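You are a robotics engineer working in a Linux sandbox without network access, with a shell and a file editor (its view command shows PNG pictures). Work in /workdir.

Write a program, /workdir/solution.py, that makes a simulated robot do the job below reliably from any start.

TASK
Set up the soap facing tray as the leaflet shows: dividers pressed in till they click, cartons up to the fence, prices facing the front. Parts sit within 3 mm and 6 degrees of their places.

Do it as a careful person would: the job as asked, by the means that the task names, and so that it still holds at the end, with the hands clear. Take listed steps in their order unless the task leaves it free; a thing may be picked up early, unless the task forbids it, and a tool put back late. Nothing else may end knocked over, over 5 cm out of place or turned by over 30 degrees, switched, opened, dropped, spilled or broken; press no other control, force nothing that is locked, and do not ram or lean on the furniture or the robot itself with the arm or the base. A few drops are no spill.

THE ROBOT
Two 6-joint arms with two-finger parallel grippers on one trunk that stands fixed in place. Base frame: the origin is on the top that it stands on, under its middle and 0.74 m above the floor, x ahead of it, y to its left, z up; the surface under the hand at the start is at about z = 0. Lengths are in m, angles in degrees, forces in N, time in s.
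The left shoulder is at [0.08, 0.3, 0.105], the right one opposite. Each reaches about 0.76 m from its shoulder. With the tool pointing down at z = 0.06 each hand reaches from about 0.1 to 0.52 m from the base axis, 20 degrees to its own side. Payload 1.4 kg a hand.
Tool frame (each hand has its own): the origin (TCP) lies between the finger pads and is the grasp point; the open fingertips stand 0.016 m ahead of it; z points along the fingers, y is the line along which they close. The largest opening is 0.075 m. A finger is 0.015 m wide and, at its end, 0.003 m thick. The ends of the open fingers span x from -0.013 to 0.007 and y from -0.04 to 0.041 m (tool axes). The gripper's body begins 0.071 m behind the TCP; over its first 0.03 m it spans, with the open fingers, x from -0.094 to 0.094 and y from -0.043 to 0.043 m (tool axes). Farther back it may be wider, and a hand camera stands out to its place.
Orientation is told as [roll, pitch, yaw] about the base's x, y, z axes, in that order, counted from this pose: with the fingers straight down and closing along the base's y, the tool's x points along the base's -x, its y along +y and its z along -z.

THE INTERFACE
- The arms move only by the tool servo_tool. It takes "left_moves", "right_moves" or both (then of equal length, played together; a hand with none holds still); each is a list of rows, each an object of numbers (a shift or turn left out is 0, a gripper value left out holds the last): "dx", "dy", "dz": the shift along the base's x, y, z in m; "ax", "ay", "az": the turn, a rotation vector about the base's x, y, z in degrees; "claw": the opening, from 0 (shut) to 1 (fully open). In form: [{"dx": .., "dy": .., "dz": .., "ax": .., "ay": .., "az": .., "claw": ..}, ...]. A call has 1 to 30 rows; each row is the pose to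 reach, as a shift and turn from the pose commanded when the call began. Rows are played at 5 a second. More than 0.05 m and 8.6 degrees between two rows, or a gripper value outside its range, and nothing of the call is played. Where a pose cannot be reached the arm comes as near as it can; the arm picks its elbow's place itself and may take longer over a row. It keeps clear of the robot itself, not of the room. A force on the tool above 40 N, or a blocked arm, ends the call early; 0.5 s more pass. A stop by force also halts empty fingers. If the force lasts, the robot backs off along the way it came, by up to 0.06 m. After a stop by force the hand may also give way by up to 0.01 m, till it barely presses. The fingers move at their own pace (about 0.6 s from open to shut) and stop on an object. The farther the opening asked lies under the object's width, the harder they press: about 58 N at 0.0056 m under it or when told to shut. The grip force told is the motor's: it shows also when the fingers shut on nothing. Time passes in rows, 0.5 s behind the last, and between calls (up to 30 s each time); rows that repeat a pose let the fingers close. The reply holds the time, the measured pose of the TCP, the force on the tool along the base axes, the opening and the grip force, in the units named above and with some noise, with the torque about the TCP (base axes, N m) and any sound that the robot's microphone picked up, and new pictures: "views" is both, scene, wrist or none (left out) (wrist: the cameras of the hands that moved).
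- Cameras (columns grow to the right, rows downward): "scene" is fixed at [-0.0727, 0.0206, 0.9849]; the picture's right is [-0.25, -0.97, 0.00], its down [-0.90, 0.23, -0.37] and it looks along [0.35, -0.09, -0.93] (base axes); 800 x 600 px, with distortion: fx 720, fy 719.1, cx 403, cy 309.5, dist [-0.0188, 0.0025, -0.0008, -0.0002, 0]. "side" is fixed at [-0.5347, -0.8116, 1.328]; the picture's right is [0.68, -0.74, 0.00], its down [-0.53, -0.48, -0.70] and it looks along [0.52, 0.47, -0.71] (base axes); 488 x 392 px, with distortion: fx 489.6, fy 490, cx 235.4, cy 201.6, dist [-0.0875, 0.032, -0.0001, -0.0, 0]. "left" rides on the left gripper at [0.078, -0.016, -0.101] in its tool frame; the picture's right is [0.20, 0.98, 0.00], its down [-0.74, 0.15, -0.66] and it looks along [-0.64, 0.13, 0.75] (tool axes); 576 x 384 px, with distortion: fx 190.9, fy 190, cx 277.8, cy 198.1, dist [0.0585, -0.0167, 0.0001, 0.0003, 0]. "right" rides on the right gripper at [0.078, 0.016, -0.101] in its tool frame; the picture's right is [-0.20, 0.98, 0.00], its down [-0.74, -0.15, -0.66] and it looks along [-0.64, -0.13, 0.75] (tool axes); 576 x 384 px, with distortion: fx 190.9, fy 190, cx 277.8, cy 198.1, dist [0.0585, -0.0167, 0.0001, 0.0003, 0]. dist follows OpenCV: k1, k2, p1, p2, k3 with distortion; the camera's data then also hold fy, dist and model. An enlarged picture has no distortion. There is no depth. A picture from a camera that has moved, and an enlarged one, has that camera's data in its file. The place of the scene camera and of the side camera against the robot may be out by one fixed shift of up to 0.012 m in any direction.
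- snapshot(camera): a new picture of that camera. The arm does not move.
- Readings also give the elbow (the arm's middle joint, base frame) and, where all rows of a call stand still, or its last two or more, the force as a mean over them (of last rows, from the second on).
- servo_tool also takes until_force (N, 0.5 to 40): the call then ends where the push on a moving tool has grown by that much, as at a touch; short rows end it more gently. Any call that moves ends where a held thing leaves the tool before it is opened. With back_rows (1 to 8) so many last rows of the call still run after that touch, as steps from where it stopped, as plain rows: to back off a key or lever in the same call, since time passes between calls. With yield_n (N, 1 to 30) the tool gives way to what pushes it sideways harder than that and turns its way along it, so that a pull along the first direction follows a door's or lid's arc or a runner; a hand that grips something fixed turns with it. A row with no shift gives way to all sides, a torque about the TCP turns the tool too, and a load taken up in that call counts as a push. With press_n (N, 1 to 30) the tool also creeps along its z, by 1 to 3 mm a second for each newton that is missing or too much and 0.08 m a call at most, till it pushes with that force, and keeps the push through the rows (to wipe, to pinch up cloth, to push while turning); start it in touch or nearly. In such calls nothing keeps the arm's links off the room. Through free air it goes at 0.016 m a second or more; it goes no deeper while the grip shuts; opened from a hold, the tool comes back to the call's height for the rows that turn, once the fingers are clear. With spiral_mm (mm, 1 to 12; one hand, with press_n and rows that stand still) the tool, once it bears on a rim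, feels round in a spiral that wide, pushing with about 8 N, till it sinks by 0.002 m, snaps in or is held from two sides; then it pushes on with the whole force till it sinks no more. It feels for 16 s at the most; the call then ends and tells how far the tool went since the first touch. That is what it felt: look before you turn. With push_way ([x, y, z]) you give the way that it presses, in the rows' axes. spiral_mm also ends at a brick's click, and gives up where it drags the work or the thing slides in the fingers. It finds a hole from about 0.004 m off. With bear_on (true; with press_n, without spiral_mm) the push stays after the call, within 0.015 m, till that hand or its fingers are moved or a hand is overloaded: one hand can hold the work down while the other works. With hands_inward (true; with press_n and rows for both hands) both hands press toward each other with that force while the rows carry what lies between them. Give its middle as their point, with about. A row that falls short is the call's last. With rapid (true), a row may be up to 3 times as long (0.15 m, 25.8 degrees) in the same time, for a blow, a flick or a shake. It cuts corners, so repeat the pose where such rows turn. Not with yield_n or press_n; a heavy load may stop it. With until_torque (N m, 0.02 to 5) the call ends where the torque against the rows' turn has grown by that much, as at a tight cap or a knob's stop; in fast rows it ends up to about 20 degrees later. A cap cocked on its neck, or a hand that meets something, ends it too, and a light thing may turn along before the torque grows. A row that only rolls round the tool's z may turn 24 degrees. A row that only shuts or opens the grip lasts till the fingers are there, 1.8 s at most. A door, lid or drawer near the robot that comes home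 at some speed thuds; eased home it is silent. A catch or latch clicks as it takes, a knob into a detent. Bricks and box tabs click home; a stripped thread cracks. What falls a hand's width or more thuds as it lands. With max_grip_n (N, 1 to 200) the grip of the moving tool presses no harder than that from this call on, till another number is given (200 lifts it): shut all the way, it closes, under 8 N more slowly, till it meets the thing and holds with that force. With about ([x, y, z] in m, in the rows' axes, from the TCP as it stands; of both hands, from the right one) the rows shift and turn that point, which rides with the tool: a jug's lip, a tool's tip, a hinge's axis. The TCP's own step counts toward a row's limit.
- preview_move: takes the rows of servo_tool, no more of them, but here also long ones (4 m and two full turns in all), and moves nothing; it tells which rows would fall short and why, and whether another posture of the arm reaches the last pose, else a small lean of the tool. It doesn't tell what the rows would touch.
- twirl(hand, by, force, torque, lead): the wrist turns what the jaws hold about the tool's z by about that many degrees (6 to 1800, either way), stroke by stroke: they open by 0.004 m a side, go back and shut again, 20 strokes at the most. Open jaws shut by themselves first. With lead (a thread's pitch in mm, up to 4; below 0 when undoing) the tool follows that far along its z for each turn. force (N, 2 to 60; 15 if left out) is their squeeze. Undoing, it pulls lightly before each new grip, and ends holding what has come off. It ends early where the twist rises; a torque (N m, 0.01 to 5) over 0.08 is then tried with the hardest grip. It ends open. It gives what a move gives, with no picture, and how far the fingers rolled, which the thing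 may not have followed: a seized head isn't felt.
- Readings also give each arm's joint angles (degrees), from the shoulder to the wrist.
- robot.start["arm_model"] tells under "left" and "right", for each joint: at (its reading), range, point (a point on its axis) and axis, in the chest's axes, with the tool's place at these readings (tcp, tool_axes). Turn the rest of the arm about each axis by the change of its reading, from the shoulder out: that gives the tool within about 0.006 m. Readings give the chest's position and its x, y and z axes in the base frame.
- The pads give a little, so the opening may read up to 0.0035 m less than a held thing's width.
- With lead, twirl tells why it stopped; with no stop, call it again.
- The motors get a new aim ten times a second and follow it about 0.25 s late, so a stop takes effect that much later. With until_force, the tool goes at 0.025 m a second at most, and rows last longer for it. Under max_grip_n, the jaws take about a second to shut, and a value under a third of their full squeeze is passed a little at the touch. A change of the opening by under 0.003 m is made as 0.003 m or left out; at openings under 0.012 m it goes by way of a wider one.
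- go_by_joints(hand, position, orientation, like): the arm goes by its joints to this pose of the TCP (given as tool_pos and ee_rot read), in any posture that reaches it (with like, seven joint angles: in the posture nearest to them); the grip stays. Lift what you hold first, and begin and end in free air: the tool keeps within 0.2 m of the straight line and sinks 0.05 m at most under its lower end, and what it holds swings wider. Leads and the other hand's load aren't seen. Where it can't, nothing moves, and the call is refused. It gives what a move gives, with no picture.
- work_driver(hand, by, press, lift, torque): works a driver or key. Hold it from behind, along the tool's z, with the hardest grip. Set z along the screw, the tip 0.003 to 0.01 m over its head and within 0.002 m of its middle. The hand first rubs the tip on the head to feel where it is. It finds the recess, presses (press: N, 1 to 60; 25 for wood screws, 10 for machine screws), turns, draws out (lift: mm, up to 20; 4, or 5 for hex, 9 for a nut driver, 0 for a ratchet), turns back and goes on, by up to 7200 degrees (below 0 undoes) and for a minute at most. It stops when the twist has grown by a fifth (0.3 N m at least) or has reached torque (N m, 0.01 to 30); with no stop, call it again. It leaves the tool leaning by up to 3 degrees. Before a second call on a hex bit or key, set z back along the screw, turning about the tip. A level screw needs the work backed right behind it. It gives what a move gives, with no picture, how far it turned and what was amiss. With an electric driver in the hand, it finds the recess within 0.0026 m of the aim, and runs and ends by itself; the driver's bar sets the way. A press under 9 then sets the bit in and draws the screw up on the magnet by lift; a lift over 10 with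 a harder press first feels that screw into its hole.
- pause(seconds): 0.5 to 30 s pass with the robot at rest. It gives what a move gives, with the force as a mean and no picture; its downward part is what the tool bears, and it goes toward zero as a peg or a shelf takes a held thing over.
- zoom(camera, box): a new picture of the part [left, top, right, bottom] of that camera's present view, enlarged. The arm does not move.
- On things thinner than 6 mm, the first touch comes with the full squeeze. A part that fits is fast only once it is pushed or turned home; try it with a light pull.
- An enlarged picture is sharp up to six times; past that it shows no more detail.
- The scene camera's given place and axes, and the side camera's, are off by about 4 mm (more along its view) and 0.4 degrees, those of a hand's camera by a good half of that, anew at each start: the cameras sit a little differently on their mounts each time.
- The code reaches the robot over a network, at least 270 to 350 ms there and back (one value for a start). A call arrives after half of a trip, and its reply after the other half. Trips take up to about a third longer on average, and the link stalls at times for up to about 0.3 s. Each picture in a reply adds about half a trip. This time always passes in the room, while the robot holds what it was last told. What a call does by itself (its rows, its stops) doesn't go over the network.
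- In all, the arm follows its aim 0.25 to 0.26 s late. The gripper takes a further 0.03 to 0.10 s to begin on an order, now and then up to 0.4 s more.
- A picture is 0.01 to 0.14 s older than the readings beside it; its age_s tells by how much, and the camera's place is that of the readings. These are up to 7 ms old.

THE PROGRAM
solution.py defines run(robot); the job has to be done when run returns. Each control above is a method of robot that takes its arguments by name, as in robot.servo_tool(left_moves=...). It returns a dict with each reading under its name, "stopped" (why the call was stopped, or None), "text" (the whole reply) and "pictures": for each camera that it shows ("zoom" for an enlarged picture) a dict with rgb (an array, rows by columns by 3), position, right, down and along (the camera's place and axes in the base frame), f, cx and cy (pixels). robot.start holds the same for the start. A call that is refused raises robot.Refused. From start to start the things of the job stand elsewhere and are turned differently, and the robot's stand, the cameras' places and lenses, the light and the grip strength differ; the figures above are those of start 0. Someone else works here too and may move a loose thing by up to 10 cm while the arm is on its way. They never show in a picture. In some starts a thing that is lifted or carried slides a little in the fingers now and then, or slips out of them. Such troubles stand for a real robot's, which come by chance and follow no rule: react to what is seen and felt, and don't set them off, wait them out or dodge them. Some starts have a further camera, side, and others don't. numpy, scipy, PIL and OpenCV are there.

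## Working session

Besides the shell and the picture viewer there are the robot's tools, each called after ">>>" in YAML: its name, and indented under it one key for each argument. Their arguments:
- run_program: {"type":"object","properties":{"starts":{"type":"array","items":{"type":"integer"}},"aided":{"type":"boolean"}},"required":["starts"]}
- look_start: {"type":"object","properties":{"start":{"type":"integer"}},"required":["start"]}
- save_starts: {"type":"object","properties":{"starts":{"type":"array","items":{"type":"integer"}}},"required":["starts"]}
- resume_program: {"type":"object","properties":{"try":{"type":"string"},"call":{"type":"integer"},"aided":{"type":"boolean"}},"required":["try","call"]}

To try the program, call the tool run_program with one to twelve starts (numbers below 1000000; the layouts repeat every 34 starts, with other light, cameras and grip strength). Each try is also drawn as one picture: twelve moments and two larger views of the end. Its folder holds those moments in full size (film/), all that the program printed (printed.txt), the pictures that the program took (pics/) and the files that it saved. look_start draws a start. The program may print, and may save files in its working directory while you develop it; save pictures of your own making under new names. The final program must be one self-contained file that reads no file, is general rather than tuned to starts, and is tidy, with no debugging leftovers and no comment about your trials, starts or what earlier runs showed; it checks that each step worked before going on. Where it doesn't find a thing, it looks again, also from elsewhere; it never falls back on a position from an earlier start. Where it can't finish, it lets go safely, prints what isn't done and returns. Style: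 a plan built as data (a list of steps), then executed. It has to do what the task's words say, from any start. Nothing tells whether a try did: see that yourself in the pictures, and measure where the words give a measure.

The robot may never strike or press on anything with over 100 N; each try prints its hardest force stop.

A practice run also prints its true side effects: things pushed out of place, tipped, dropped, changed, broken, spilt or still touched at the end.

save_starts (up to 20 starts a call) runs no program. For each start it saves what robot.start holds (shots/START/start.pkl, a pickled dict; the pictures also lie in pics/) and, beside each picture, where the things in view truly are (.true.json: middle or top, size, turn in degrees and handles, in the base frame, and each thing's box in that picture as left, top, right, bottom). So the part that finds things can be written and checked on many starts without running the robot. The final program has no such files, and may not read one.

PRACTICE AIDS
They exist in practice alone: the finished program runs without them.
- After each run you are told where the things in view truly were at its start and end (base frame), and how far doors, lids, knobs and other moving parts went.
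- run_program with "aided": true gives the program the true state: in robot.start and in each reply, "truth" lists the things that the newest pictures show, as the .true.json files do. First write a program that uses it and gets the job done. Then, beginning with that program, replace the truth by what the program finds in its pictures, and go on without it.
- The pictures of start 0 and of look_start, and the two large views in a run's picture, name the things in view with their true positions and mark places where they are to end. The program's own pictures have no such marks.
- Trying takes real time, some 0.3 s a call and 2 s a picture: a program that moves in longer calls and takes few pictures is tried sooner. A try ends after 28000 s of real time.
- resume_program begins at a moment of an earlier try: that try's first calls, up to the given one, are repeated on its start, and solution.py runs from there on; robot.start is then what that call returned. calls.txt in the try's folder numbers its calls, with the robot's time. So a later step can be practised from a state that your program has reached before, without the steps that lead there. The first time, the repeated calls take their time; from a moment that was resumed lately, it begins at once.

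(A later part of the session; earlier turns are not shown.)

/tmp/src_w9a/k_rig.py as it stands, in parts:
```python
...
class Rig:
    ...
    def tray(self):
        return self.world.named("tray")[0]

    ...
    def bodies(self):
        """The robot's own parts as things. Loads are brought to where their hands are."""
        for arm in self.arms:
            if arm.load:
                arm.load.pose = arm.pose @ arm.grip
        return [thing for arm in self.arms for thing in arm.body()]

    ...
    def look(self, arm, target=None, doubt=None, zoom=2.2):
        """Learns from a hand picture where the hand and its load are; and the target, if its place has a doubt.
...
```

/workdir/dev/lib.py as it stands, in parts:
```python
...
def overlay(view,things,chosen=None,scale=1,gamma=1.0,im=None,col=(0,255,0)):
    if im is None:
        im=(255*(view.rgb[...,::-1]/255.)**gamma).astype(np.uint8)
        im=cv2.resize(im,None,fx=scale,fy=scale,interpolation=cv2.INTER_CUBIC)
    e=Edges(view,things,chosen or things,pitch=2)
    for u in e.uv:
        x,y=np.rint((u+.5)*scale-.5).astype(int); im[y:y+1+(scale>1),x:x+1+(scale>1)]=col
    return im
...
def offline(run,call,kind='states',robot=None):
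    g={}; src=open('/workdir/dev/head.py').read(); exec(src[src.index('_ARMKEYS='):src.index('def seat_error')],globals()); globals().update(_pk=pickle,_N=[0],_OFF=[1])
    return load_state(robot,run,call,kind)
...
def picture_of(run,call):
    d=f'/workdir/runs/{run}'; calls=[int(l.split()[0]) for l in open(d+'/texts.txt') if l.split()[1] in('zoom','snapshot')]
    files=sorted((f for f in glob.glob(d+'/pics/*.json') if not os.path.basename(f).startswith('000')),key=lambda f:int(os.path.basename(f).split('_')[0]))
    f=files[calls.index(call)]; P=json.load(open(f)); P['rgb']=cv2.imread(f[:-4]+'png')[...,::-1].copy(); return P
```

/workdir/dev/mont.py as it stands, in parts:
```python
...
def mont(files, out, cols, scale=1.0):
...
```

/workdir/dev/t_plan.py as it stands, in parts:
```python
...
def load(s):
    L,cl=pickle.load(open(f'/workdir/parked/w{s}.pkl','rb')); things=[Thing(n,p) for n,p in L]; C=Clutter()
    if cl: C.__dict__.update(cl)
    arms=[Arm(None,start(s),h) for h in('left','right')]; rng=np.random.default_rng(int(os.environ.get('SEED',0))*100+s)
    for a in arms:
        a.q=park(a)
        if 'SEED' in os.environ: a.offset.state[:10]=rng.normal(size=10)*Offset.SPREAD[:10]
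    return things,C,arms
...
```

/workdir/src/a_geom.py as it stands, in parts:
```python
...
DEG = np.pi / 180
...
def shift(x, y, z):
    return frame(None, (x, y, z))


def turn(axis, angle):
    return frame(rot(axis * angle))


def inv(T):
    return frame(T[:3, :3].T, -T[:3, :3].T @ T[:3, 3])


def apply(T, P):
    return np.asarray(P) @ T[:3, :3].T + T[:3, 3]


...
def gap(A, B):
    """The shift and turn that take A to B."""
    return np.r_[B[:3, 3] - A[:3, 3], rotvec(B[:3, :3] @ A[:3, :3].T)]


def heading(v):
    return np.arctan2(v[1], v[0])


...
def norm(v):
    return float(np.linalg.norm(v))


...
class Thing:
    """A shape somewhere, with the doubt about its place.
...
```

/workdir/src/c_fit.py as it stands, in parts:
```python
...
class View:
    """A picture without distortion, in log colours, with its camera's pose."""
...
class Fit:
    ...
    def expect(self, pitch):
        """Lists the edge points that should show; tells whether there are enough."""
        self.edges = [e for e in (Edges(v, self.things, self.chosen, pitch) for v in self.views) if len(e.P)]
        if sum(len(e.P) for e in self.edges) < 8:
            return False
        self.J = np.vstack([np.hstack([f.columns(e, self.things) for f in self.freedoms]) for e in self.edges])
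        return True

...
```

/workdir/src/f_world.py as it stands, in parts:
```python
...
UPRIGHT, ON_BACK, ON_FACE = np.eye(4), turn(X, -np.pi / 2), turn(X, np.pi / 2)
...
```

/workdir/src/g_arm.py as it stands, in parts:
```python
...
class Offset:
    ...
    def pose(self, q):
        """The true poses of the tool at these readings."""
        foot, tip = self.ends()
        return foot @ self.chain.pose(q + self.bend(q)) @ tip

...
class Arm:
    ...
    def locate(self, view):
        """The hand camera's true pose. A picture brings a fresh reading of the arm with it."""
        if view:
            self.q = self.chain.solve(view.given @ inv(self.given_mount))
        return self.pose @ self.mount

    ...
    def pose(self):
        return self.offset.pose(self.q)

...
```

View /workdir/runs/022_start9/film.png

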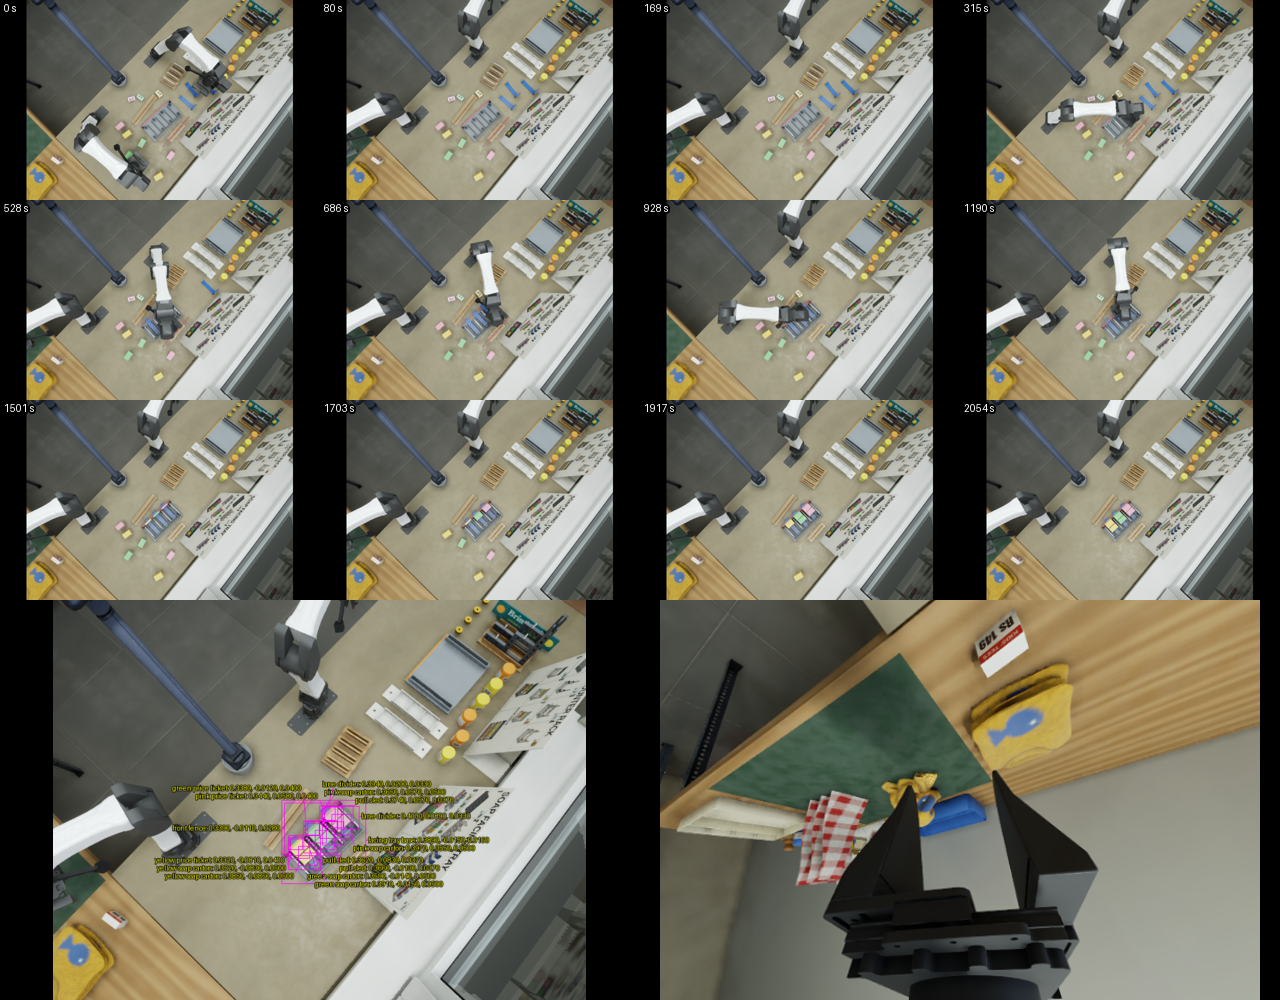

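```bash
cd /workdir; ls runs/022_start9 runs/022_start9/film | head -40; sed -n 504,620p runs/022_start9/trace.txt | grep -v "trim\|seated\|slip?" | cut -c1-230
```

```text
runs/022_start9:
calls.txt
cases
film
film.png
looks
pics
printed.txt
solution.py
states
texts.txt
trace.txt

runs/022_start9/film:
00_0s.png
01_80s.png
02_169s.png
03_315s.png
04_528s.png
05_686s.png
06_928s.png
07_1190s.png
08_1501s.png
09_1703s.png
10_1917s.png
11_2054s.png
[501] ===== ('fence', (0, -49.4, 27.5)) 1 998
[501] route 1.0 fence [ 0.504 -0.013  0.023] [('right', [[-0.0, -1.0, -0.0], [-0.5, 0.0, -0.87], [0.01, 0.0, 0.02]])] last  
[504] look r OK tra:0.78/403 sta:0.97/166 div:0.81/33 div:0.93/37 fen:0.69/139 hand [-0.1 -0.7  0.5  0.2  0.1 -0.1] part [-0.5 -1.7 -0.1 -0.1 -0.  -0.1]  true [-15.7 115.   23. ] tilt 0 est-true [ 2.4  0.2 -0.6]
[506] look r OK tra:0.74/392 sta:0.90/223 div:0.80/34 sle:0.97/39 fen:0.77/139 hand [-0.2  0.3  2.7  0.2 -0.4  0.2] part [ 0.3 -0.1 -0.   0.   0.3  0.1]  true [-15.7 115.   23. ] tilt 0 est-true [ 2.4  0.6 -0.6]
[512] at grasp [ 0.5 -0.9  0.4 28.4 17.1  1.4]
[513] closed 0.003 0.004
[517] look r OK sle:0.91/142 div:0.72/89 sle:0.86/124 div:0.71/62 tra:0.82/388 fen:0.91/119 hand [-0.2 -2.9  0.3 -0.2 -0.  -0.1] grip [ 0.1 -0.1  0.1 -0.3 -0.4 -0.2]  true [  0.8 -52.1 116. ] tilt 1 est-true [3.1 0.4 0.1]
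[519] descent (0, 0.024) [ 0.4 -0.2 -1.9 -3.7  1.5  1.8] [-0.6 -0.8  1.9]
[520] look r OK sle:0.72/125 div:0.72/144 div:0.84/48 sle:0.78/256 tra:0.79/289 fen:0.83/119 hand [-0.9 -1.2 -0.   0.   0.1  0. ] grip [ 0.  -0.2  0.  -0.2 -0.5 -0.1]  true [ -2.4 -50.4  50. ] tilt 0 est-true [ 2.6  1.  -0.2]
[522] look r OK sle:0.78/125 div:0.78/144 div:0.87/48 sle:0.83/245 tra:0.81/298 fen:0.82/119 hand [ 0.1 -1.7 -0.6 -0.1  0.1 -0.1] grip [ 0.  -0.2  0.1 -0.2 -0.5 -0.2]  true [ -3.5 -48.5  51. ] tilt 0 est-true [ 2.2  0.4 -1.2]
[527] dropped 0 0.53 [ 3.   4.8 15.4 -1.4  9.6  4.2] [-3.7 -3.   1.1]
[530] pushed [ 3.9  4.9 12.5 -1.  15.7  2.2] [4.4 4.  0.9]
[532] down [  3.4   4.4   9.9  16.4 -14.9  -1. ] [-3.8 -2.1  5.7]
[532] TROUBLE the fence sticks in its guides
[537]    review stand 0.41 71 [-0.8 -0.3]
[537] ===== ('fence', (0, -49.4, 27.5)) 2 1077
[537] route 1.5 fence [ 0.278 -0.422  0.233] [('right', [[-0.0, -1.0, -0.0], [-0.46, 0.0, -0.89], [0.0, -0.0, 0.01]])] last  
[539] look r OK sle:0.89/142 div:0.66/94 sle:0.83/113 div:0.71/60 tra:0.78/409 fen:0.89/115 hand [-0.2 -1.1  1.   0.2  0.  -0.2] grip [ 0.2 -0.1  0.3 -0.1 -1.1 -0. ]  true [ -0.4 -49.3 118. ] tilt 1 est-true [ 2.2  1.2 -0.5]
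[541] descent (0, 0.024) [-0.7 -0.1  0.9 -0.2  1.6  0.2] [ 1.3 -0.2  1.6]
[542] look r OK sle:0.88/123 div:0.70/141 div:0.79/51 sle:0.74/264 tra:0.79/297 fen:0.83/114 hand [-0.9 -2.  -0.6 -0.1  0.1  0.1] grip [ 0.2 -0.2  0.2 -0.  -1.1 -0. ]  true [ -1.3 -51.3  53. ] tilt 1 est-true [ 2.1  1.4 -0.8]
[547] look r OK sle:0.79/133 div:0.71/143 div:0.82/52 sle:0.81/242 tra:0.79/306 fen:0.83/114 hand [-1.9  0.1 -0.8  0.   0.2  0.2] grip [ 0.2 -0.2  0.3 -0.1 -1.2 -0. ]  true [ -4.3 -50.6  52. ] tilt 1 est-true [ 2.8  1.6 -0.9]
[552] dropped 0 0.42 [ 0.3 -0.2 14.8 -9.2 16.3 -3.5] [-5.  -3.4  1.5]
[555] down [ 0.8 -0.9  6.3 -3.1 -3.5  0. ] [-2.  -1.2  4. ]
[555] TROUBLE the fence sticks in its guides
[560]    review stand 0.45 71 [-2.  -0.4]
[560] ===== ('fence', (0, -49.4, 27.5)) 3 1128
[560] route 2.6 fence [ 0.276 -0.426  0.234] [('right', [[-0.0, -1.0, -0.0], [-0.45, 0.0, -0.89], [0.0, -0.0, 0.02]])] last  
[562] look r OK sle:0.90/155 div:0.62/97 div:0.71/63 sle:0.88/100 tra:0.80/408 fen:0.79/97 hand [ 1.  -1.8  1.2  0.1 -0.1 -0.5] grip [ 0.4 -0.   0.5  0.3 -1.9  0.4]  true [ -4.5 -48.6 122. ] tilt 4 est-true [ 2.7  1.4 -0.9]
[564] descent (0, 0.024) [-0.4 -1.7 -3.4 -8.7  5.   0.3] [0.5 0.1 0.6]
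[565] SLID
[565] look r OK sle:0.75/126 div:0.79/138 div:0.96/43 sle:0.79/292 tra:0.78/314 fen:0.67/95 hand [-1.7 -2.  -0.7 -0.1  0.2  0.1] grip [ 0.2 -0.1  0.3  0.3 -1.8  0.6]  true [ -0.3 -51.2  49. ] tilt 3 est-true [2.2 1.  0.1]
[570] look r OK sle:0.76/126 div:0.70/144 div:0.96/43 sle:0.75/266 tra:0.71/350 fen:0.90/110 hand [-0.9 -1.  -0.2  0.1  0.   0.1] grip [ 0.2 -0.1  0.4 -0.1 -1.1 -0.2]  true [ -3.3 -50.5  49. ] tilt 3 est-true [ 2.2  1.1 -0.2]
[575] dropped 0 0.3 [  1.1  -0.7  14.   21.4 -19.   -2.7] [-3.8 -2.7  1.8]
[578] down [ 1.4  1.8  7.4 15.  -4.9 -1.5] [-2.9 -2.1  4.6]
[578] TROUBLE the fence sticks in its guides
[583]    review stand 0.46 71 [-2.1 -0.7]
[583] ===== ('fence', (0, -49.4, 27.5)) 4 1179
[583] route 3.5 fence [ 0.276 -0.428  0.236] [('right', [[-0.0, -1.0, -0.0], [-0.38, 0.0, -0.93], [0.0, -0.0, 0.01]])] last  
[585] SLID
[585] look r OK sle:0.91/134 div:0.59/92 sle:0.84/141 div:0.74/63 tra:0.78/385 fen:0.79/95 hand [ 0.2 -0.9  0.8  0.2  0.  -0.3] grip [ 0.4  0.2  0.7  0.  -1.3  0.2]  true [ -2.1 -53.4 114. ] tilt 3 est-true [ 2.1  2.  -0.1]
[587] descent (0, 0.024) [ 0.1 -1.1  0.3 -4.8  1.9 -3.8] [0.2 0.5 1.2]
[588] look r OK sle:0.83/132 div:0.74/126 div:0.80/59 sle:0.75/297 tra:0.80/443 fen:0.90/101 hand [-1.3 -1.5 -0.1  0.1  0.1  0.1] grip [ 0.  -0.3  0.1  0.1 -0.9 -0.1]  true [ -0.3 -51.2  52. ] tilt 1 est-true [ 1.4  1.6 -0.4]
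[593] dropped 0 0.6 [  0.2  -0.9  14.9 -10.5  12.4   0.6] [-4.  -3.4  0.3]
[595] down [  0.3  -1.7   2.3 -30.4  27.7  -0.9] [-2.1 -2.4  2.3]
[599] RESULT fence False [0. 0. 0. 0. 0. 0.]
[604]    review stand 0.45 71 [-2.1 -0.5]
```

```bash
cd /workdir; sed -n 316,480p runs/022_start9/trace.txt | grep -v "trim\|seated\|slip?" | cut -c1-230
```

```text
[330] ===== ('sled', (-70, -21, 37)) 1 702
[330] route 0.7 sled [0.478 0.355 0.027] [('left', [[-1.0, -0.0, -0.0], [0.0, 0.34, -0.94], [0.0, 0.05, 0.02]])] last  
[332] look l OK sle:0.93/164 hand [-0.8  1.2  2.2  0.1 -0.1  0.1] part [ 1.2 -1.1 -0.1  0.  -0.1 -0.1]  true [-379.4   52.2   27. ] tilt 0 est-true [ 1.5  4.6 -0.1]
[334] look l OK sle:0.95/164 hand [-0.6 -0.2 -0.6 -0.1  0.2  0. ] part [ 0.2  0.   0.   0.1 -0.   0.1]  true [-379.4   52.2   27. ] tilt 0 est-true [ 1.4  4.9 -0.1]
[338] at grasp [ 0.6 -0.1  2.2  0.1 -5.1 -0.2]
[339] closed 0.0411 0.042
[343] SLID
[343] look l OK div:1.00/70 div:1.00/89 sle:0.72/123 div:0.53/69 tra:0.55/346 sle:0.65/155 hand [ 0.6 -0.1 -0.7 -0.   0.  -0.2] grip [-2.2 -0.1 -0.7 -0.2  0.9 -0.1]  true [-64.3 -21.  132. ] tilt 0 est-true [-0.5  7.6  0.6]
[345] descent (0, 0.011) [-2.8  1.1 -3.4 11.  11.2 -1.3] [0.1 1.6 1.9]
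[346] look l OK div:0.51/103 div:0.83/87 sle:0.71/155 div:0.42/109 tra:0.69/646 sle:0.77/155 hand [-0.4  0.4  0.7 -0.  -0.1  0.1] grip [ 2.5  0.2  0.4 -0.1  0.6 -0.2]  true [-70.5 -30.6  44. ] tilt 2 est-true [-0.5  4.3  0.3]
[351] look l OK div:0.90/81 div:0.56/117 sle:0.83/159 fen:0.86/83 tra:0.60/598 sle:0.80/144 hand [-1.3 -1.5 -0.2  0.  -0.  -0.2] grip [-0.4 -0.2 -1.3 -0.   0.5 -0.2]  true [-67.  -24.3  46. ] tilt 4 est-true [-0.1  7.   2.9]
[356] dropped 0 0.18 [ 0.2 -0.5  3.8 10.7 11.8  0.1] [-3.1  1.3  3. ]
[359] pushed [ 0.3 -0.2  4.1  5.1 18.1  2.7] [-2.5  0.9 -1.9]
[361] look l OK div:0.87/89 div:0.51/113 sle:0.74/156 div:0.37/101 tra:0.67/544 sle:0.87/142 hand [ 0.   0.6 -0.3  0.1 -0.   0.1] grip [ 2.2 -0.2 -1.5  0.1  0.9 -0.2]  true [-69.8 -26.6  44. ] tilt 3 est-true [0.4 4.3 2.7]
[365] look l OK div:0.53/113 div:0.82/87 sle:0.71/152 fen:0.90/78 tra:0.66/533 sle:0.85/133 hand [-0.2  0.3  0.5  0.  -0.1  0.1] grip [ 1.3 -0.2 -0.2 -0.3  1.2 -0.2]  true [-71.1 -23.7  44. ] tilt 4 est-true [0.8 6.  2.2]
[374] dropped 1 0.31 [ 0.2 -0.6  3.   7.5 24.6 -2.5] [-1.6  0.6  2.2]
[377] pushed [ 0.4 -0.5  3.4  7.5 24.6 -2.5] [-1.   0.3 -1. ]
[379] look l OK div:0.79/93 div:0.53/114 sle:0.71/157 fen:0.95/79 tra:0.65/518 sle:0.86/136 hand [-0.2  0.5 -0.4  0.   0.   0. ] grip [ 1.4 -0.2 -0.7 -0.1  1.3 -0.3]  true [-70.  -24.6  44. ] tilt 3 est-true [0.8 4.8 2.6]
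[384] look l OK div:0.74/92 div:0.52/113 sle:0.70/154 fen:0.75/79 tra:0.64/522 sle:0.73/136 hand [ 0.3  0.7  0.6  0.  -0.1  0.1] grip [ 1.6 -0.2 -0.9  0.1  1.5 -0.3]  true [-70.1 -23.6  44. ] tilt 3 est-true [0.5 5.1 2.3]
[387] dropped 2 0.28 [ 1.1 -0.6  3.8 -0.9 23.9 -1.8] [-1.5  0.8  1.2]
[390] pushed [ 1.4 -0.5  3.5  1.2 27.   0.8] [-0.5  1.  -1.3]
[392] look l OK div:0.77/93 div:0.53/110 sle:0.83/155 fen:0.80/79 tra:0.66/506 sle:0.80/141 hand [ 0.1  0.7  0.2  0.1 -0.1  0.1] grip [ 1.5 -0.3 -0.7  0.1  1.5  0. ]  true [-70.  -24.6  43. ] tilt 3 est-true [0.2 5.1 1.7]
[397] look l OK div:0.85/84 div:0.54/112 sle:0.70/155 fen:0.84/80 tra:0.66/539 sle:0.81/134 hand [ 0.6  1.   0.4  0.1 -0.1  0.1] grip [ 1.4 -0.2 -0.6 -0.1  2.1 -0.2]  true [-71.  -24.7  44. ] tilt 3 est-true [0.8 5.2 2.8]
[406] dropped 3 0.25 [ -0.3  -0.1   5.  -19.   -0.4  -3.3] [-2.9  1.9  3.4]
[409] pushed [ -0.1   0.    5.6 -17.2   1.1  -2.5] [ 0.3 -0.6 -0.3]
[411] look l OK div:0.51/108 div:0.69/96 sle:0.79/157 fen:0.87/70 tra:0.64/568 sle:0.84/135 hand [-1.2 -0.8 -0.4 -0.   0.1 -0.1] grip [ 1.2 -0.2 -0.5 -0.1  1.8 -0.1]  true [-69.8 -26.6  42. ] tilt 4 est-true [0.7 5.5 2.2]
[415] look l OK div:0.71/96 div:0.50/109 sle:0.71/149 div:0.41/96 tra:0.67/524 sle:0.80/150 hand [ 0.4  1.2  0.1  0.1 -0.   0.1] grip [ 0.6 -0.1 -1.   0.2  1.7 -0.3]  true [-69.8 -26.6  43. ] tilt 5 est-true [0.2 5.8 3.2]
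[423] dropped 4 0.13 [ -0.7   0.1   4.6 -13.9  -0.1  -1.8] [-2.6  0.7  2.6]
[426] pushed [ -0.8   0.    5.  -11.9   3.2  -2.7] [0.9 0.5 0.2]
[428] look l OK div:0.76/93 div:0.49/109 sle:0.76/152 div:0.40/100 tra:0.67/596 sle:0.89/140 hand [-1.  -0.4  0.1 -0.   0.1 -0.1] grip [ 1.6 -0.2 -0.8  0.1  1.6 -0.1]  true [-69.8 -27.6  43. ] tilt 4 est-true [0.7 4.9 1.7]
[430] look l OK div:0.53/109 div:0.73/93 sle:0.72/156 fen:0.90/71 tra:0.66/555 sle:0.74/148 hand [-0.5  0.  -0.1  0.   0.  -0.1] grip [-0.1 -0.3 -1.9  0.3  1.  -0.1]  true [-70.9 -25.7  43. ] tilt 4 est-true [1.2 5.8 3.4]
[439] dropped 5 0.74 [  0.6  -0.6   4.8  -4.7 -15.3   0.1] [-2.8  2.6  2.4]
[442] pushed [  0.5  -1.1   5.3  -6.  -13.3  -0.5] [-2.9  2.8 -2.3]
[444] look l OK div:0.81/86 div:0.50/109 sle:0.78/148 div:0.41/103 tra:0.66/534 sle:0.88/139 hand [ 0.4  1.5 -0.1  0.1  0.   0.2] grip [ 1.8 -0.3 -1.3  0.3  2.2 -0. ]  true [-69.9 -25.6  41. ] tilt 4 est-true [0.5 4.3 3.4]
[449] look l OK div:0.83/84 div:0.52/112 sle:0.73/153 fen:0.87/71 tra:0.67/546 sle:0.83/143 hand [-0.4  0.2  0.2  0.   0.  -0.1] grip [-0.3 -0.1 -0.3  0.2  1.5 -0. ]  true [-69.  -24.5  43. ] tilt 5 est-true [0.4 7.  2.7]
[454] dropped 6 0.1 [  0.3  -1.7   5.7 -12.5  -0.1  -1.5] [-1.3  1.1  3.6]
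[457] pushed [  0.6  -2.1   6.3 -13.9   2.   -2.1] [-0.1  0.6  0.1]
[459] look l OK div:0.90/80 div:0.51/108 sle:0.76/145 div:0.47/114 tra:0.62/627 sle:0.66/131 hand [-0.1  0.3  0.2 -0.   0.  -0. ] grip [ 0.9 -0.  -0.4  0.   0.4 -0.1]  true [-67.9 -26.4  44. ] tilt 4 est-true [0.4 5.8 0.5]
[464] look l OK div:0.49/112 div:0.71/95 sle:0.77/151 fen:0.80/80 tra:0.64/552 sle:0.61/144 hand [-0.7 -0.4  0.2 -0.  -0.  -0. ] grip [ 0.6 -0.1 -1.1  0.4  0.4  0.1]  true [-70.8 -26.7  47. ] tilt 4 est-true [0.3 6.3 1.4]
[470] dropped 7 0.2 [ -0.2   0.7   2.1  -8.  -14.8   1.8] [-3.   1.8  1.2]
[471] slid [-0.5 -0.3  2.7 17.3 -6.7  1.7] [-0.5 -0.3  2.7 17.3 -6.7  1.7]
[473] RESULT sled False [ 0.  -0.3 -0.   0.   0.   0. ]
[478]    review stand 0.49 69 [-1.7 -0.1]
```

```bash
cd /workdir; cat dev/mont.py; ls runs/022_start9/looks | tr '\n' ' ' | cut -c1-600; python3 -c "
import sys; sys.path.insert(0,'dev')
from mont import mont; import cv2
mont([cv2.imread(f'runs/022_start9/looks/{k:04d}.jpg') for k in (343,351,504,506,522,547)],'v/a.png',2,1.3)"
```

```text
import sys, cv2, numpy as np
def mont(files, out, cols, scale=1.0):
    ims=[cv2.imread(f) if isinstance(f,str) else f for f in files]
    ims=[cv2.resize(i,None,fx=scale,fy=scale,interpolation=cv2.INTER_AREA if scale<1 else cv2.INTER_CUBIC) for i in ims]
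    h=max(i.shape[0] for i in ims); w=max(i.shape[1] for i in ims)
    rows=(len(ims)+cols-1)//cols
    M=np.zeros((rows*h,cols*w,3),np.uint8)
    for k,i in enumerate(ims):
        r,c=divmod(k,cols); M[r*h:r*h+i.shape[0],c*w:c*w+i.shape[1]]=i
    cv2.imwrite(out,M)
if __name__=='__main__':
    mont(sys.argv[4:],sys.argv[1],int(sys.argv[2]),float(sys.argv[3]))
0019.jpg 0021.jpg 0023.jpg 0028.jpg 0030.jpg 0032.jpg 0037.jpg 0039.jpg 0047.jpg 0050.jpg 0055.jpg 0062.jpg 0067.jpg 0087.jpg 0089.jpg 0096.jpg 0099.jpg 0104.jpg 0123.jpg 0125.jpg 0132.jpg 0135.jpg 0158.jpg 0160.jpg 0176.jpg 0178.jpg 0185.jpg 0188.jpg 0193.jpg 0210.jpg 0212.jpg 0220.jpg 0223.jpg 0228.jpg 0242.jpg 0244.jpg 0268.jpg 0270.jpg 0280.jpg 0283.jpg 0287.jpg 0310.jpg 0312.jpg 0332.jpg 0334.jpg 0343.jpg 0346.jpg 0351.jpg 0361.jpg 0365.jpg 0379.jpg 0384.jpg 0392.jpg 0397.jpg 0411.jpg 0415.jpg 0428.jpg 0430.jpg 0444.jpg 0449.jpg 0459.jpg 0464.jpg 0481.jpg 0483.jpg 0504.jpg 0506.jpg 0517.j
```

View /workdir/v/a.png

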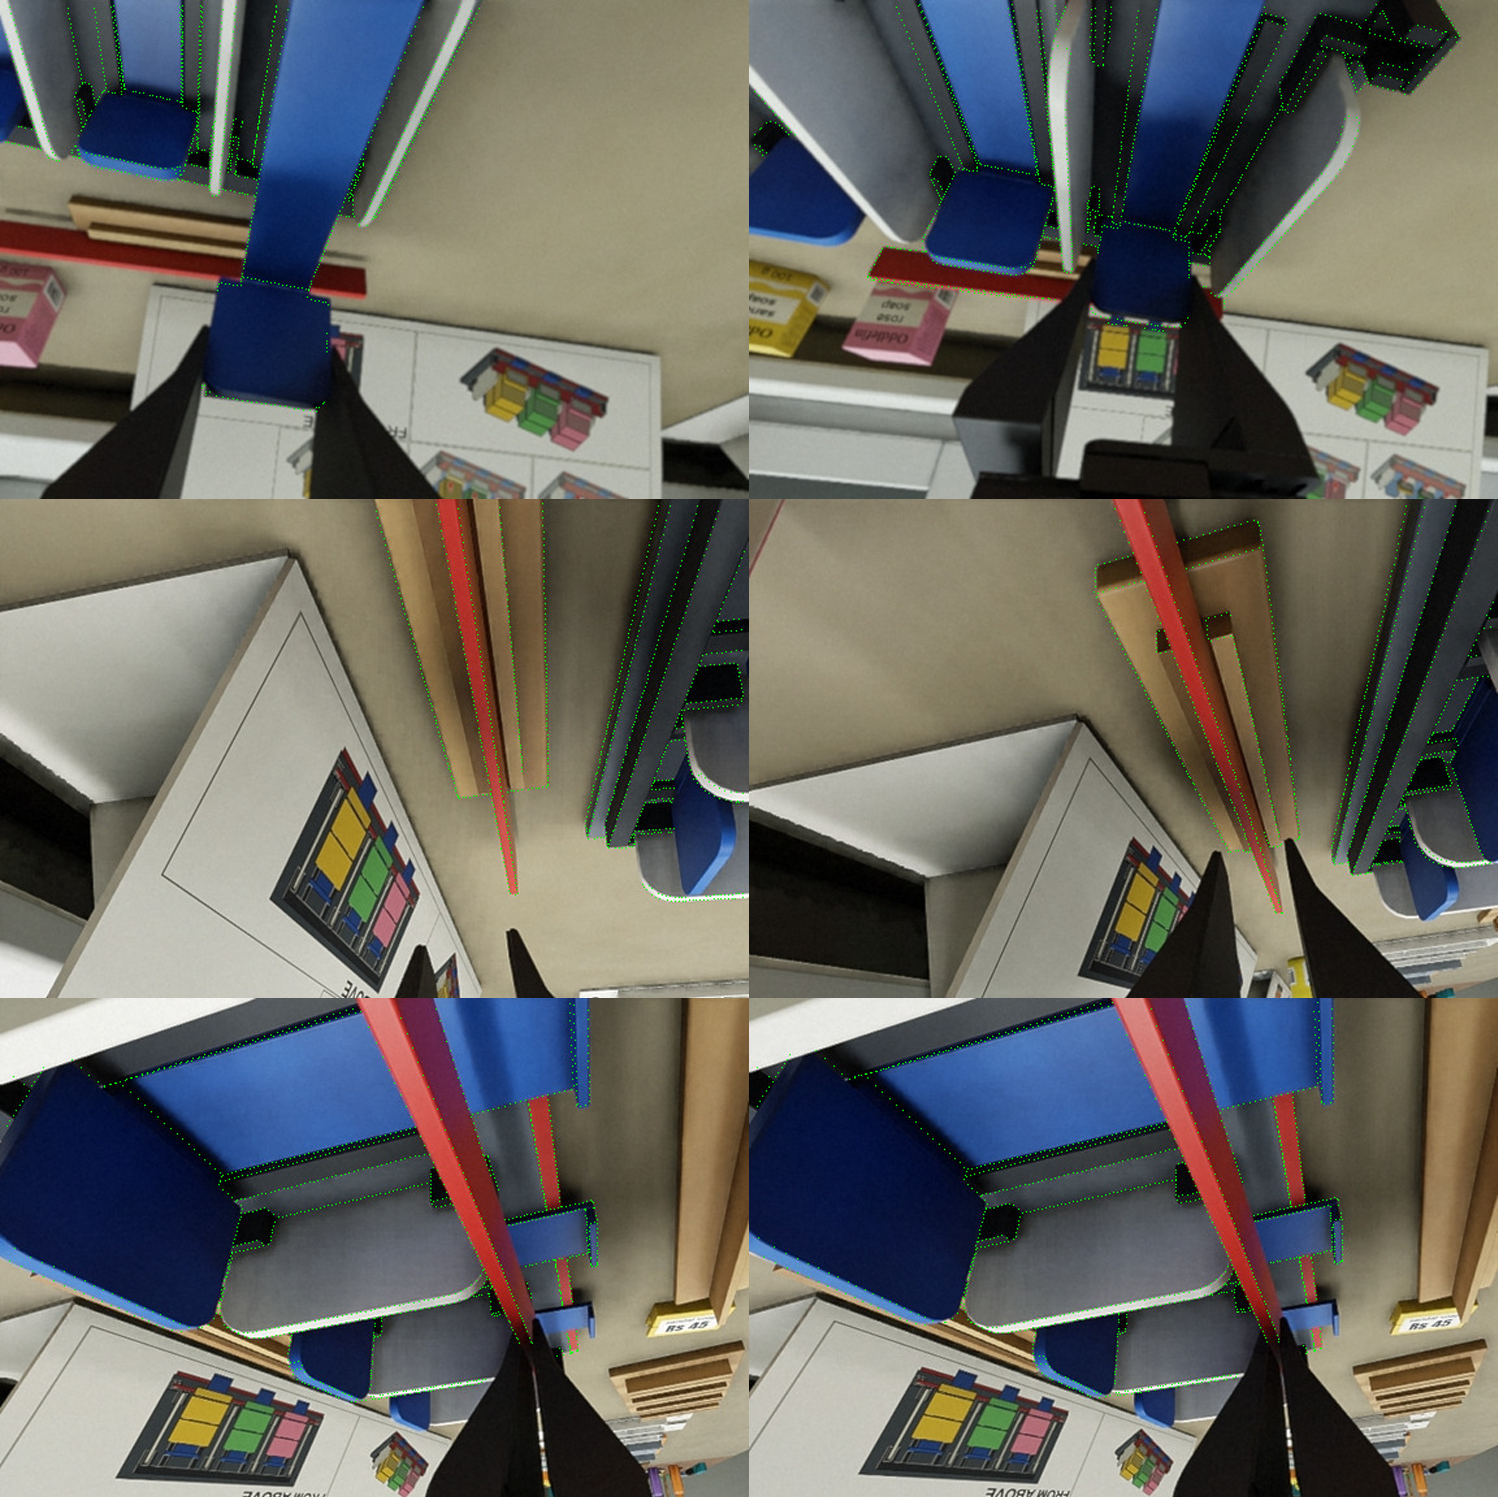

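```bash
cd /workdir; sed -n '/^def seat_error/,$p' dev/head.py; sed -n '/^class Freedom/,$p' src/c_fit.py; sed -n 339,352p runs/022_start9/trace.txt | cut -c1-200; grep -n "^\[34[0-9]\]" runs/022_start9/trace.txt | cut -c1-200
```

```text
def seat_error(world,part):
    class R: tray=world.named('tray')[0] if world.named('tray') else None
    return _truth_error(R,part) if R.tray and part is not R.tray else ''
class Freedom:
    """Lets things or views move together: the spreads (or covariance) of three shifts and three turns in a frame."""

    def __init__(self, members, where, spread):
        self.members, self.where = list(members), where
        spread = np.asarray(spread, float)
        self.spread = np.linalg.cholesky(spread + 1e-13 * np.eye(6)) if spread.ndim == 2 else np.diag(spread + 1e-7)
        self.value = np.zeros(6)

    @property
    def change(self):
        return self.spread @ self.value

    def motion(self):
        return self.where @ frame(rot(self.change[3:]), self.change[:3]) @ inv(self.where)

    def columns(self, edges, things):
        sign = np.array([t in self.members for t in things], float)[edges.who] - (edges.view in self.members)
        g, R = edges.pull() * sign[:, None], self.where[:3, :3]
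        return np.c_[g @ R, cross(edges.P - apply(self.where, self.change[:3]), g) @ R] @ self.spread


class Fit:
    """Moves the freedoms (inner ones first) until the chosen things' edges lie on those in the views."""

    def __init__(self, views, things, chosen, freedoms, tries=0, pitch=4.0, reach=None):
        self.views, self.things, self.chosen, self.freedoms = views, things, chosen, freedoms
        self.before = {member: member.pose for f in freedoms for member in f.members}
        self.rng = np.random.default_rng(0)
        self.found, self.count, self.score, self.cover = {}, {}, 0.0, np.eye(6 * len(freedoms))
        if not self.expect(pitch * 1.5):
            return
        reach = reach or int(np.clip(2.6 * np.percentile(np.linalg.norm(self.J, axis=1), 85) + 1, 4, 45))
        self.measure(reach)
        self.settle(self.search(tries, reach))
        for last, r in enumerate((min(reach, 5), 3)):
            if not self.expect(pitch):
                return
            self.measure(r)
            self.settle(self.value, widths=(1.2, 0.8) if last else (2.0, 1.3, 1.0))
        self.judge()

    @property
    def value(self):
        return np.concatenate([f.value for f in self.freedoms])

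    def expect(self, pitch):
        """Lists the edge points that should show; tells whether there are enough."""
        self.edges = [e for e in (Edges(v, self.things, self.chosen, pitch) for v in self.views) if len(e.P)]
        if sum(len(e.P) for e in self.edges) < 8:
            return False
        self.J = np.vstack([np.hstack([f.columns(e, self.things) for f in self.freedoms]) for e in self.edges])
        return True

    def measure(self, reach):
        """Finds the likeliest steps within so many pixels of each edge point."""
        profiles = [e.profile(reach + 1) for e in self.edges]
        match, slope = (np.vstack(v) for v in zip(*profiles))
        self.trust = np.concatenate([e.trust for e in self.edges])
        self.who = np.concatenate([e.who for e in self.edges])
        self.firsts = np.flatnonzero(np.concatenate([e.first for e in self.edges]))
        self.firmness = np.concatenate([1 / (0.3 ** 2 + (0.15 * MM * e.view.f / e.z[e.first]) ** 2) for e in self.edges])
        size = np.concatenate([e.size for e in self.edges])
        mid = match[:, 1:-1]
        peak = (mid >= match[:, :-2]) & (mid > match[:, 2:])
        strength = mid / np.minimum(0.04 + 0.12 * size, 0.2)[:, None]
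        self.weight = np.where(peak, strength ** 3 / (1 + strength ** 3), 0) * (0.5 + 0.5 * mid / (mid.max(1, keepdims=True) + 1e-6))
        slope = np.where((slope[:, 1:-1] > slope[:, :-2] * 0.7) & (slope[:, 1:-1] > slope[:, 2:] * 0.7), 1, 0)[..., None] * np.stack(
            [slope[:, :-2], slope[:, 1:-1], slope[:, 2:]], -1)
        bend = np.maximum(2 * slope[..., 1] - slope[..., 0] - slope[..., 2], 1e-6)
        self.spot = np.arange(-reach, reach + 1) + np.clip(0.5 * (slope[..., 2] - slope[..., 0]) / bend, -0.9, 0.9)
        best = np.argsort(-self.weight, axis=1)[:, :max(3, reach // 3)]
        self.peaks = np.take_along_axis(self.spot, best, 1), np.take_along_axis(self.weight, best, 1)

    def improve(self, value, start, width):
        """One step towards the edges that lie within about `width` pixels; gives the new value and its score.

        The points of one edge share an error, so a long edge counts for little more than a short one."""
        spot, weight = self.peaks
        off = spot - (self.J @ (value - start))[:, None]
        near = weight * np.exp(-0.5 * (off / width) ** 2)
        total = near.sum(1)
        gain = self.trust * total / (total + 0.15) / (1.2 * width) ** 2
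        rows = np.c_[self.J, (near * off).sum(1) / (total + 1e-9)]
        sums = np.add.reduceat(rows * gain[:, None], self.firsts)
        normal = rows.T @ (rows * gain[:, None]) - sums.T @ (sums / (self.firmness + np.add.reduceat(gain, self.firsts))[:, None])
        self.cover = normal[:-1, :-1] + np.eye(len(value))
        step = np.linalg.solve(self.cover, normal[:-1, -1] - value)
        self.near = near.max(1)
        return value + step, float(self.trust @ self.near) - 1.0 * float(value @ value)

    def search(self, tries, reach):
        """Starts from several places within the spreads, and keeps the one that ends best."""
        start = self.value
        seeds = [start]
        if tries:
            draws = self.rng.normal(size=(60 * tries, len(start)))
            rows = self.rng.permutation(len(self.J))[:300]
            blur = max(1.5, reach / 7)
            spot, weight = (v[rows] for v in self.peaks)
            grid = np.arange(-reach, reach + 1)
            table = (weight[..., None] * np.exp(-0.5 * ((spot[..., None] - grid) / blur) ** 2)).max(1)
            table = np.pad(table * self.trust[rows, None], ((0, 0), (1, 1)))
            cells = np.clip(np.rint(draws @ self.J[rows].T).astype(int) + reach + 1, 0, 2 * reach + 2)
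            seeds += list(start + draws[np.argsort(-table[np.arange(len(rows)), cells].sum(1))[:tries]])
        results = []
        for k, value in enumerate(seeds):
            width = reach / 2.5 if k == 0 else max(2.5, reach / 5)
            while width > 1.3:
                value, score = self.improve(value, start, width)
                width *= 0.8
            for _ in range(2):
                value, score = self.improve(value, start, 1.3)
            results.append((score, k, value))
        if tries:
            value = start
            for width in (2.0, 1.6, 1.3, 1.3):
                value, score = self.improve(value, start, width)
            results.append((score, -1, value))
        return max(results, key=lambda r: r[0])[2]

    def settle(self, value, widths=(1.3,)):
        start = self.value
        for width in widths:
            for _ in range(2):
                value, self.score = self.improve(value, start, width)
        self.undo()
        for k, f in enumerate(self.freedoms):
            f.value = value[6 * k:6 * k + 6]
            for member in f.members:
                member.pose = f.motion() @ member.pose

    def undo(self):
        for member, pose in self.before.items():
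            member.pose = pose

    def judge(self):
        for k in set(self.who):
            mine = self.who == k
            self.count[self.things[k]] = int(mine.sum())
            self.found[self.things[k]] = float(np.average(self.near[mine] > 0.2, weights=self.trust[mine]))

    def share(self, *things):
        """The share of the things' expected edge points that were found."""
        count = sum(self.count.get(t, 0) for t in things)
        return sum(self.found[t] * self.count[t] for t in things if t in self.count) / count if count >= 12 else 0.0

    def doubt(self, freedom):
        """The covariance that is left of a freedom's shifts and turns."""
        k = 6 * self.freedoms.index(freedom)
        return freedom.spread @ np.linalg.inv(self.cover)[k:k + 6, k:k + 6] @ freedom.spread.T
[351]    trim False 2.75 [0.   0.32 0.   0.73 0.39 0.26] [ 37.16  25.58  85.7   44.74 102.    26.06]
[352]    trim False 1.25 [0.   0.   0.   0.22 0.11 0.  ] [ 37.11  25.75  85.87  45.12 102.19  26.36]
[352]    trim True 0.9 [0.   0.   0.   0.18 0.13 0.  ] [ 37.11  25.75  85.87  45.12 102.19  26.36]
[353]    trim True 1.02 [ 0.    0.    0.   -0.24 -0.13 -0.1 ] [ 37.17  25.74  85.79  45.61 102.53  26.41]
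[354]    trim True 0.96 [0.   0.   0.   0.24 0.   0.09] [ 37.09  25.75  85.74  45.16 102.24  26.15]
[355]    trim True 0.18 [0.   0.   0.   0.   0.   0.05] [ 37.1   25.72  85.86  45.3  102.24  26.2 ]
[356] dropped 0 0.18 [ 0.2 -0.5  3.8 10.7 11.8  0.1] [-3.1  1.3  3. ]
[359] pushed [ 0.3 -0.2  4.1  5.1 18.1  2.7] [-2.5  0.9 -1.9]
[361]    slip? 0.87 0.94 [ 1.6 -0.1 -1.8 -0.1 -0.6 -0. ]
[361] look l OK div:0.87/89 div:0.51/113 sle:0.74/156 div:0.37/101 tra:0.67/544 sle:0.87/142 hand [ 0.   0.6 -0.3  0.1 -0.   0.1] grip [ 2.2 -0.2 -1.5  0.1  0.9 -0.2]  true [-69.8 -26.6  44. ] tilt 3 
[361]    trim False 2.35 [ 0.    0.    0.   -0.33  0.46  0.  ] [ 36.88  25.85  85.56  45.56 101.79  26.38]
[362]    trim False 1.26 [ 0.    0.    0.    0.    0.   -0.29] [ 36.81  25.75  85.86  44.88 101.91  26.4 ]
[363]    trim False 1.26 [0.   0.   0.   0.   0.34 0.  ] [ 36.9   25.72  85.9   44.85 101.87  26.3 ]
[364]    trim False 1.15 [ 0.28  0.    0.    0.    0.   -0.2 ] [ 36.76  25.81  85.74  44.95 102.39  26.27]
326:[343]    slip? 0.65 0.85 [-3.7  0.1  1.2  0.   1.9 -0.2]
327:[343] SLID
328:[343] look l OK div:1.00/70 div:1.00/89 sle:0.72/123 div:0.53/69 tra:0.55/346 sle:0.65/155 hand [ 0.6 -0.1 -0.7 -0.   0.  -0.2] grip [-2.2 -0.1 -0.7 -0.2  0.9 -0.1]  true [-64.3 -21.  132. ] tilt 
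329:[345] descent (0, 0.011) [-2.8  1.1 -3.4 11.  11.2 -1.3] [0.1 1.6 1.9]
330:[346]    slip? 0.77 0.79 [ 0.9 -0.1 -0.9  0.  -0.6  0. ]
331:[346] look l OK div:0.51/103 div:0.83/87 sle:0.71/155 div:0.42/109 tra:0.69/646 sle:0.77/155 hand [-0.4  0.4  0.7 -0.  -0.1  0.1] grip [ 2.5  0.2  0.4 -0.1  0.6 -0.2]  true [-70.5 -30.6  44. ] til
332:[346]    trim False 3.97 [ 0.   -0.28  0.   -1.3   0.36 -0.42] [ 37.45  25.98  85.59  46.56 102.03  26.58]
333:[347]    trim False 2.35 [ 0.    0.27  0.    0.31 -0.38  0.  ] [ 37.34  25.34  85.64  44.92 102.56  26.12]
334:[348]    trim False 1.31 [ 0.    0.    0.   -0.41 -0.23  0.  ] [ 37.25  25.63  85.77  45.45 102.18  26.07]
335:[349]    trim False 1.57 [0.   0.   0.   0.57 0.   0.45] [ 37.18  25.52  85.79  44.54 102.01  25.88]
```

```bash
cd /workdir; export OMP_NUM_THREADS=1; grep -n "def _truth_error" -A12 dev/head.py | cut -c1-260; cat > dev/t_true.py <<'EOF'
"""t_true.py run call... : overlay of the estimated (green) and the true (red) load"""
from fake import *
run=sys.argv[1]; ims=[]
for call in map(int,sys.argv[2:]):
    J=offline(run,call,'cases',robot=Replay); arm=J.arms[J.S['arm']]; P=picture_of(run,call)
    arm.camera.close_up=lambda *a,**k: V
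    arm.offset.expect(arm.q); V=View(P); V.pose=arm.locate(V)
    tg=J.S['target'] is not None and J.world.things[J.S['target']] or None
    print(J.look(arm,tg,J.S['doubt'],J.S['zoom']))
    part=arm.load or tg; B=J.bodies()
    TT=pickle.load(open(f'/workdir/runs/{run}/cases/{call}.truth','rb')); TT=TT.get('things',TT) if isinstance(TT,dict) else TT
    tr=[t for t in TT if 'base' in t['name']][0]; TP=shift(*tr['centre'][:2],0)@turn(Z,tr['yaw']*DEG)
    t=min((t for t in TT if t['name'].split()[-1]==part.kind),key=lambda t:norm(t['centre']-part.place)); print(t,tr['yaw'],heading(J.tray.pose[:3,0])/DEG)
    loc=apply(inv(TP),t['centre']); print('true',loc*1000,'est',gap(UPRIGHT,inv(J.tray.pose)@part.pose)*(1e3,1e3,1e3,57,57,57))
    im=overlay(V,J.world.things+B,[part],2)
    for s,col in ((1,(0,0,255)),(-1,(255,0,255))):
        u=Thing(part.name,J.tray.pose@shift(*loc)@turn(Z,(t['yaw']-tr['yaw'])*DEG)@turn(X if part.kind=='sled' else Y,s*t['tilt']*DEG))
        im=overlay(V,[x for x in J.world.things if x is not part]+B+[u],[u],2,im=im,col=col)
    ims.append(im)
mont(ims,'/workdir/v/a.png',2,.8)
EOF
python3 dev/t_true.py 022_start9 343 351
```

```text
17:def _truth_error(rig,part):
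18-    T=_TRUTH[0]
19-    if isinstance(T,dict): T=T.get('things',T)
20-    try:
21-        tr=[t for t in T if 'base' in t['name']]
22-        c=[t for t in T if t['name'].split()[-1]==part.kind]
23-        if not tr or not c: return ''
24-        P=shift(*tr[0]['centre'][:2],0)@turn(Z,tr[0]['yaw']*DEG)
25-        mine=apply(inv(rig.tray.pose),part.place)
26-        yaw=turn(Z,heading(rig.tray.pose[:3,0])); P=shift(*tr[0]['centre'][:2],0)@yaw
27-        t=min(c,key=lambda t:norm(apply(inv(P),t['centre'])-mine))
28-        true=apply(inv(P),t['centre'])
29-        return f" true {np.round(true*1000,1)} tilt {t['tilt']} est-true {np.round((mine-true)*1000,1)}" if norm(mine-true)<0.03 else ''
True
{'name': 'pull sled', 'centre': [0.374, 0.051, 0.132], 'size': [0.042, 0.114, 0.054], 'yaw': -95.0, 'tilt': 0, 'foot_top_z': [0.105, 0.159]} -95.0 -95.30345697641295
true [-64.44 -20.7  132.  ] est [-64.83 -13.19 132.53  -2.81   0.09   0.01]
True
{'name': 'pull sled', 'centre': [0.371, 0.054, 0.046], 'size': [0.042, 0.114, 0.054], 'yaw': -96.0, 'tilt': 4, 'foot_top_z': [0.015, 0.076]} -95.0 -95.30345697641295
true [-67.17 -23.95  46.  ] est [-67.11 -17.25  48.95   0.61  -0.41  -0.26]
```

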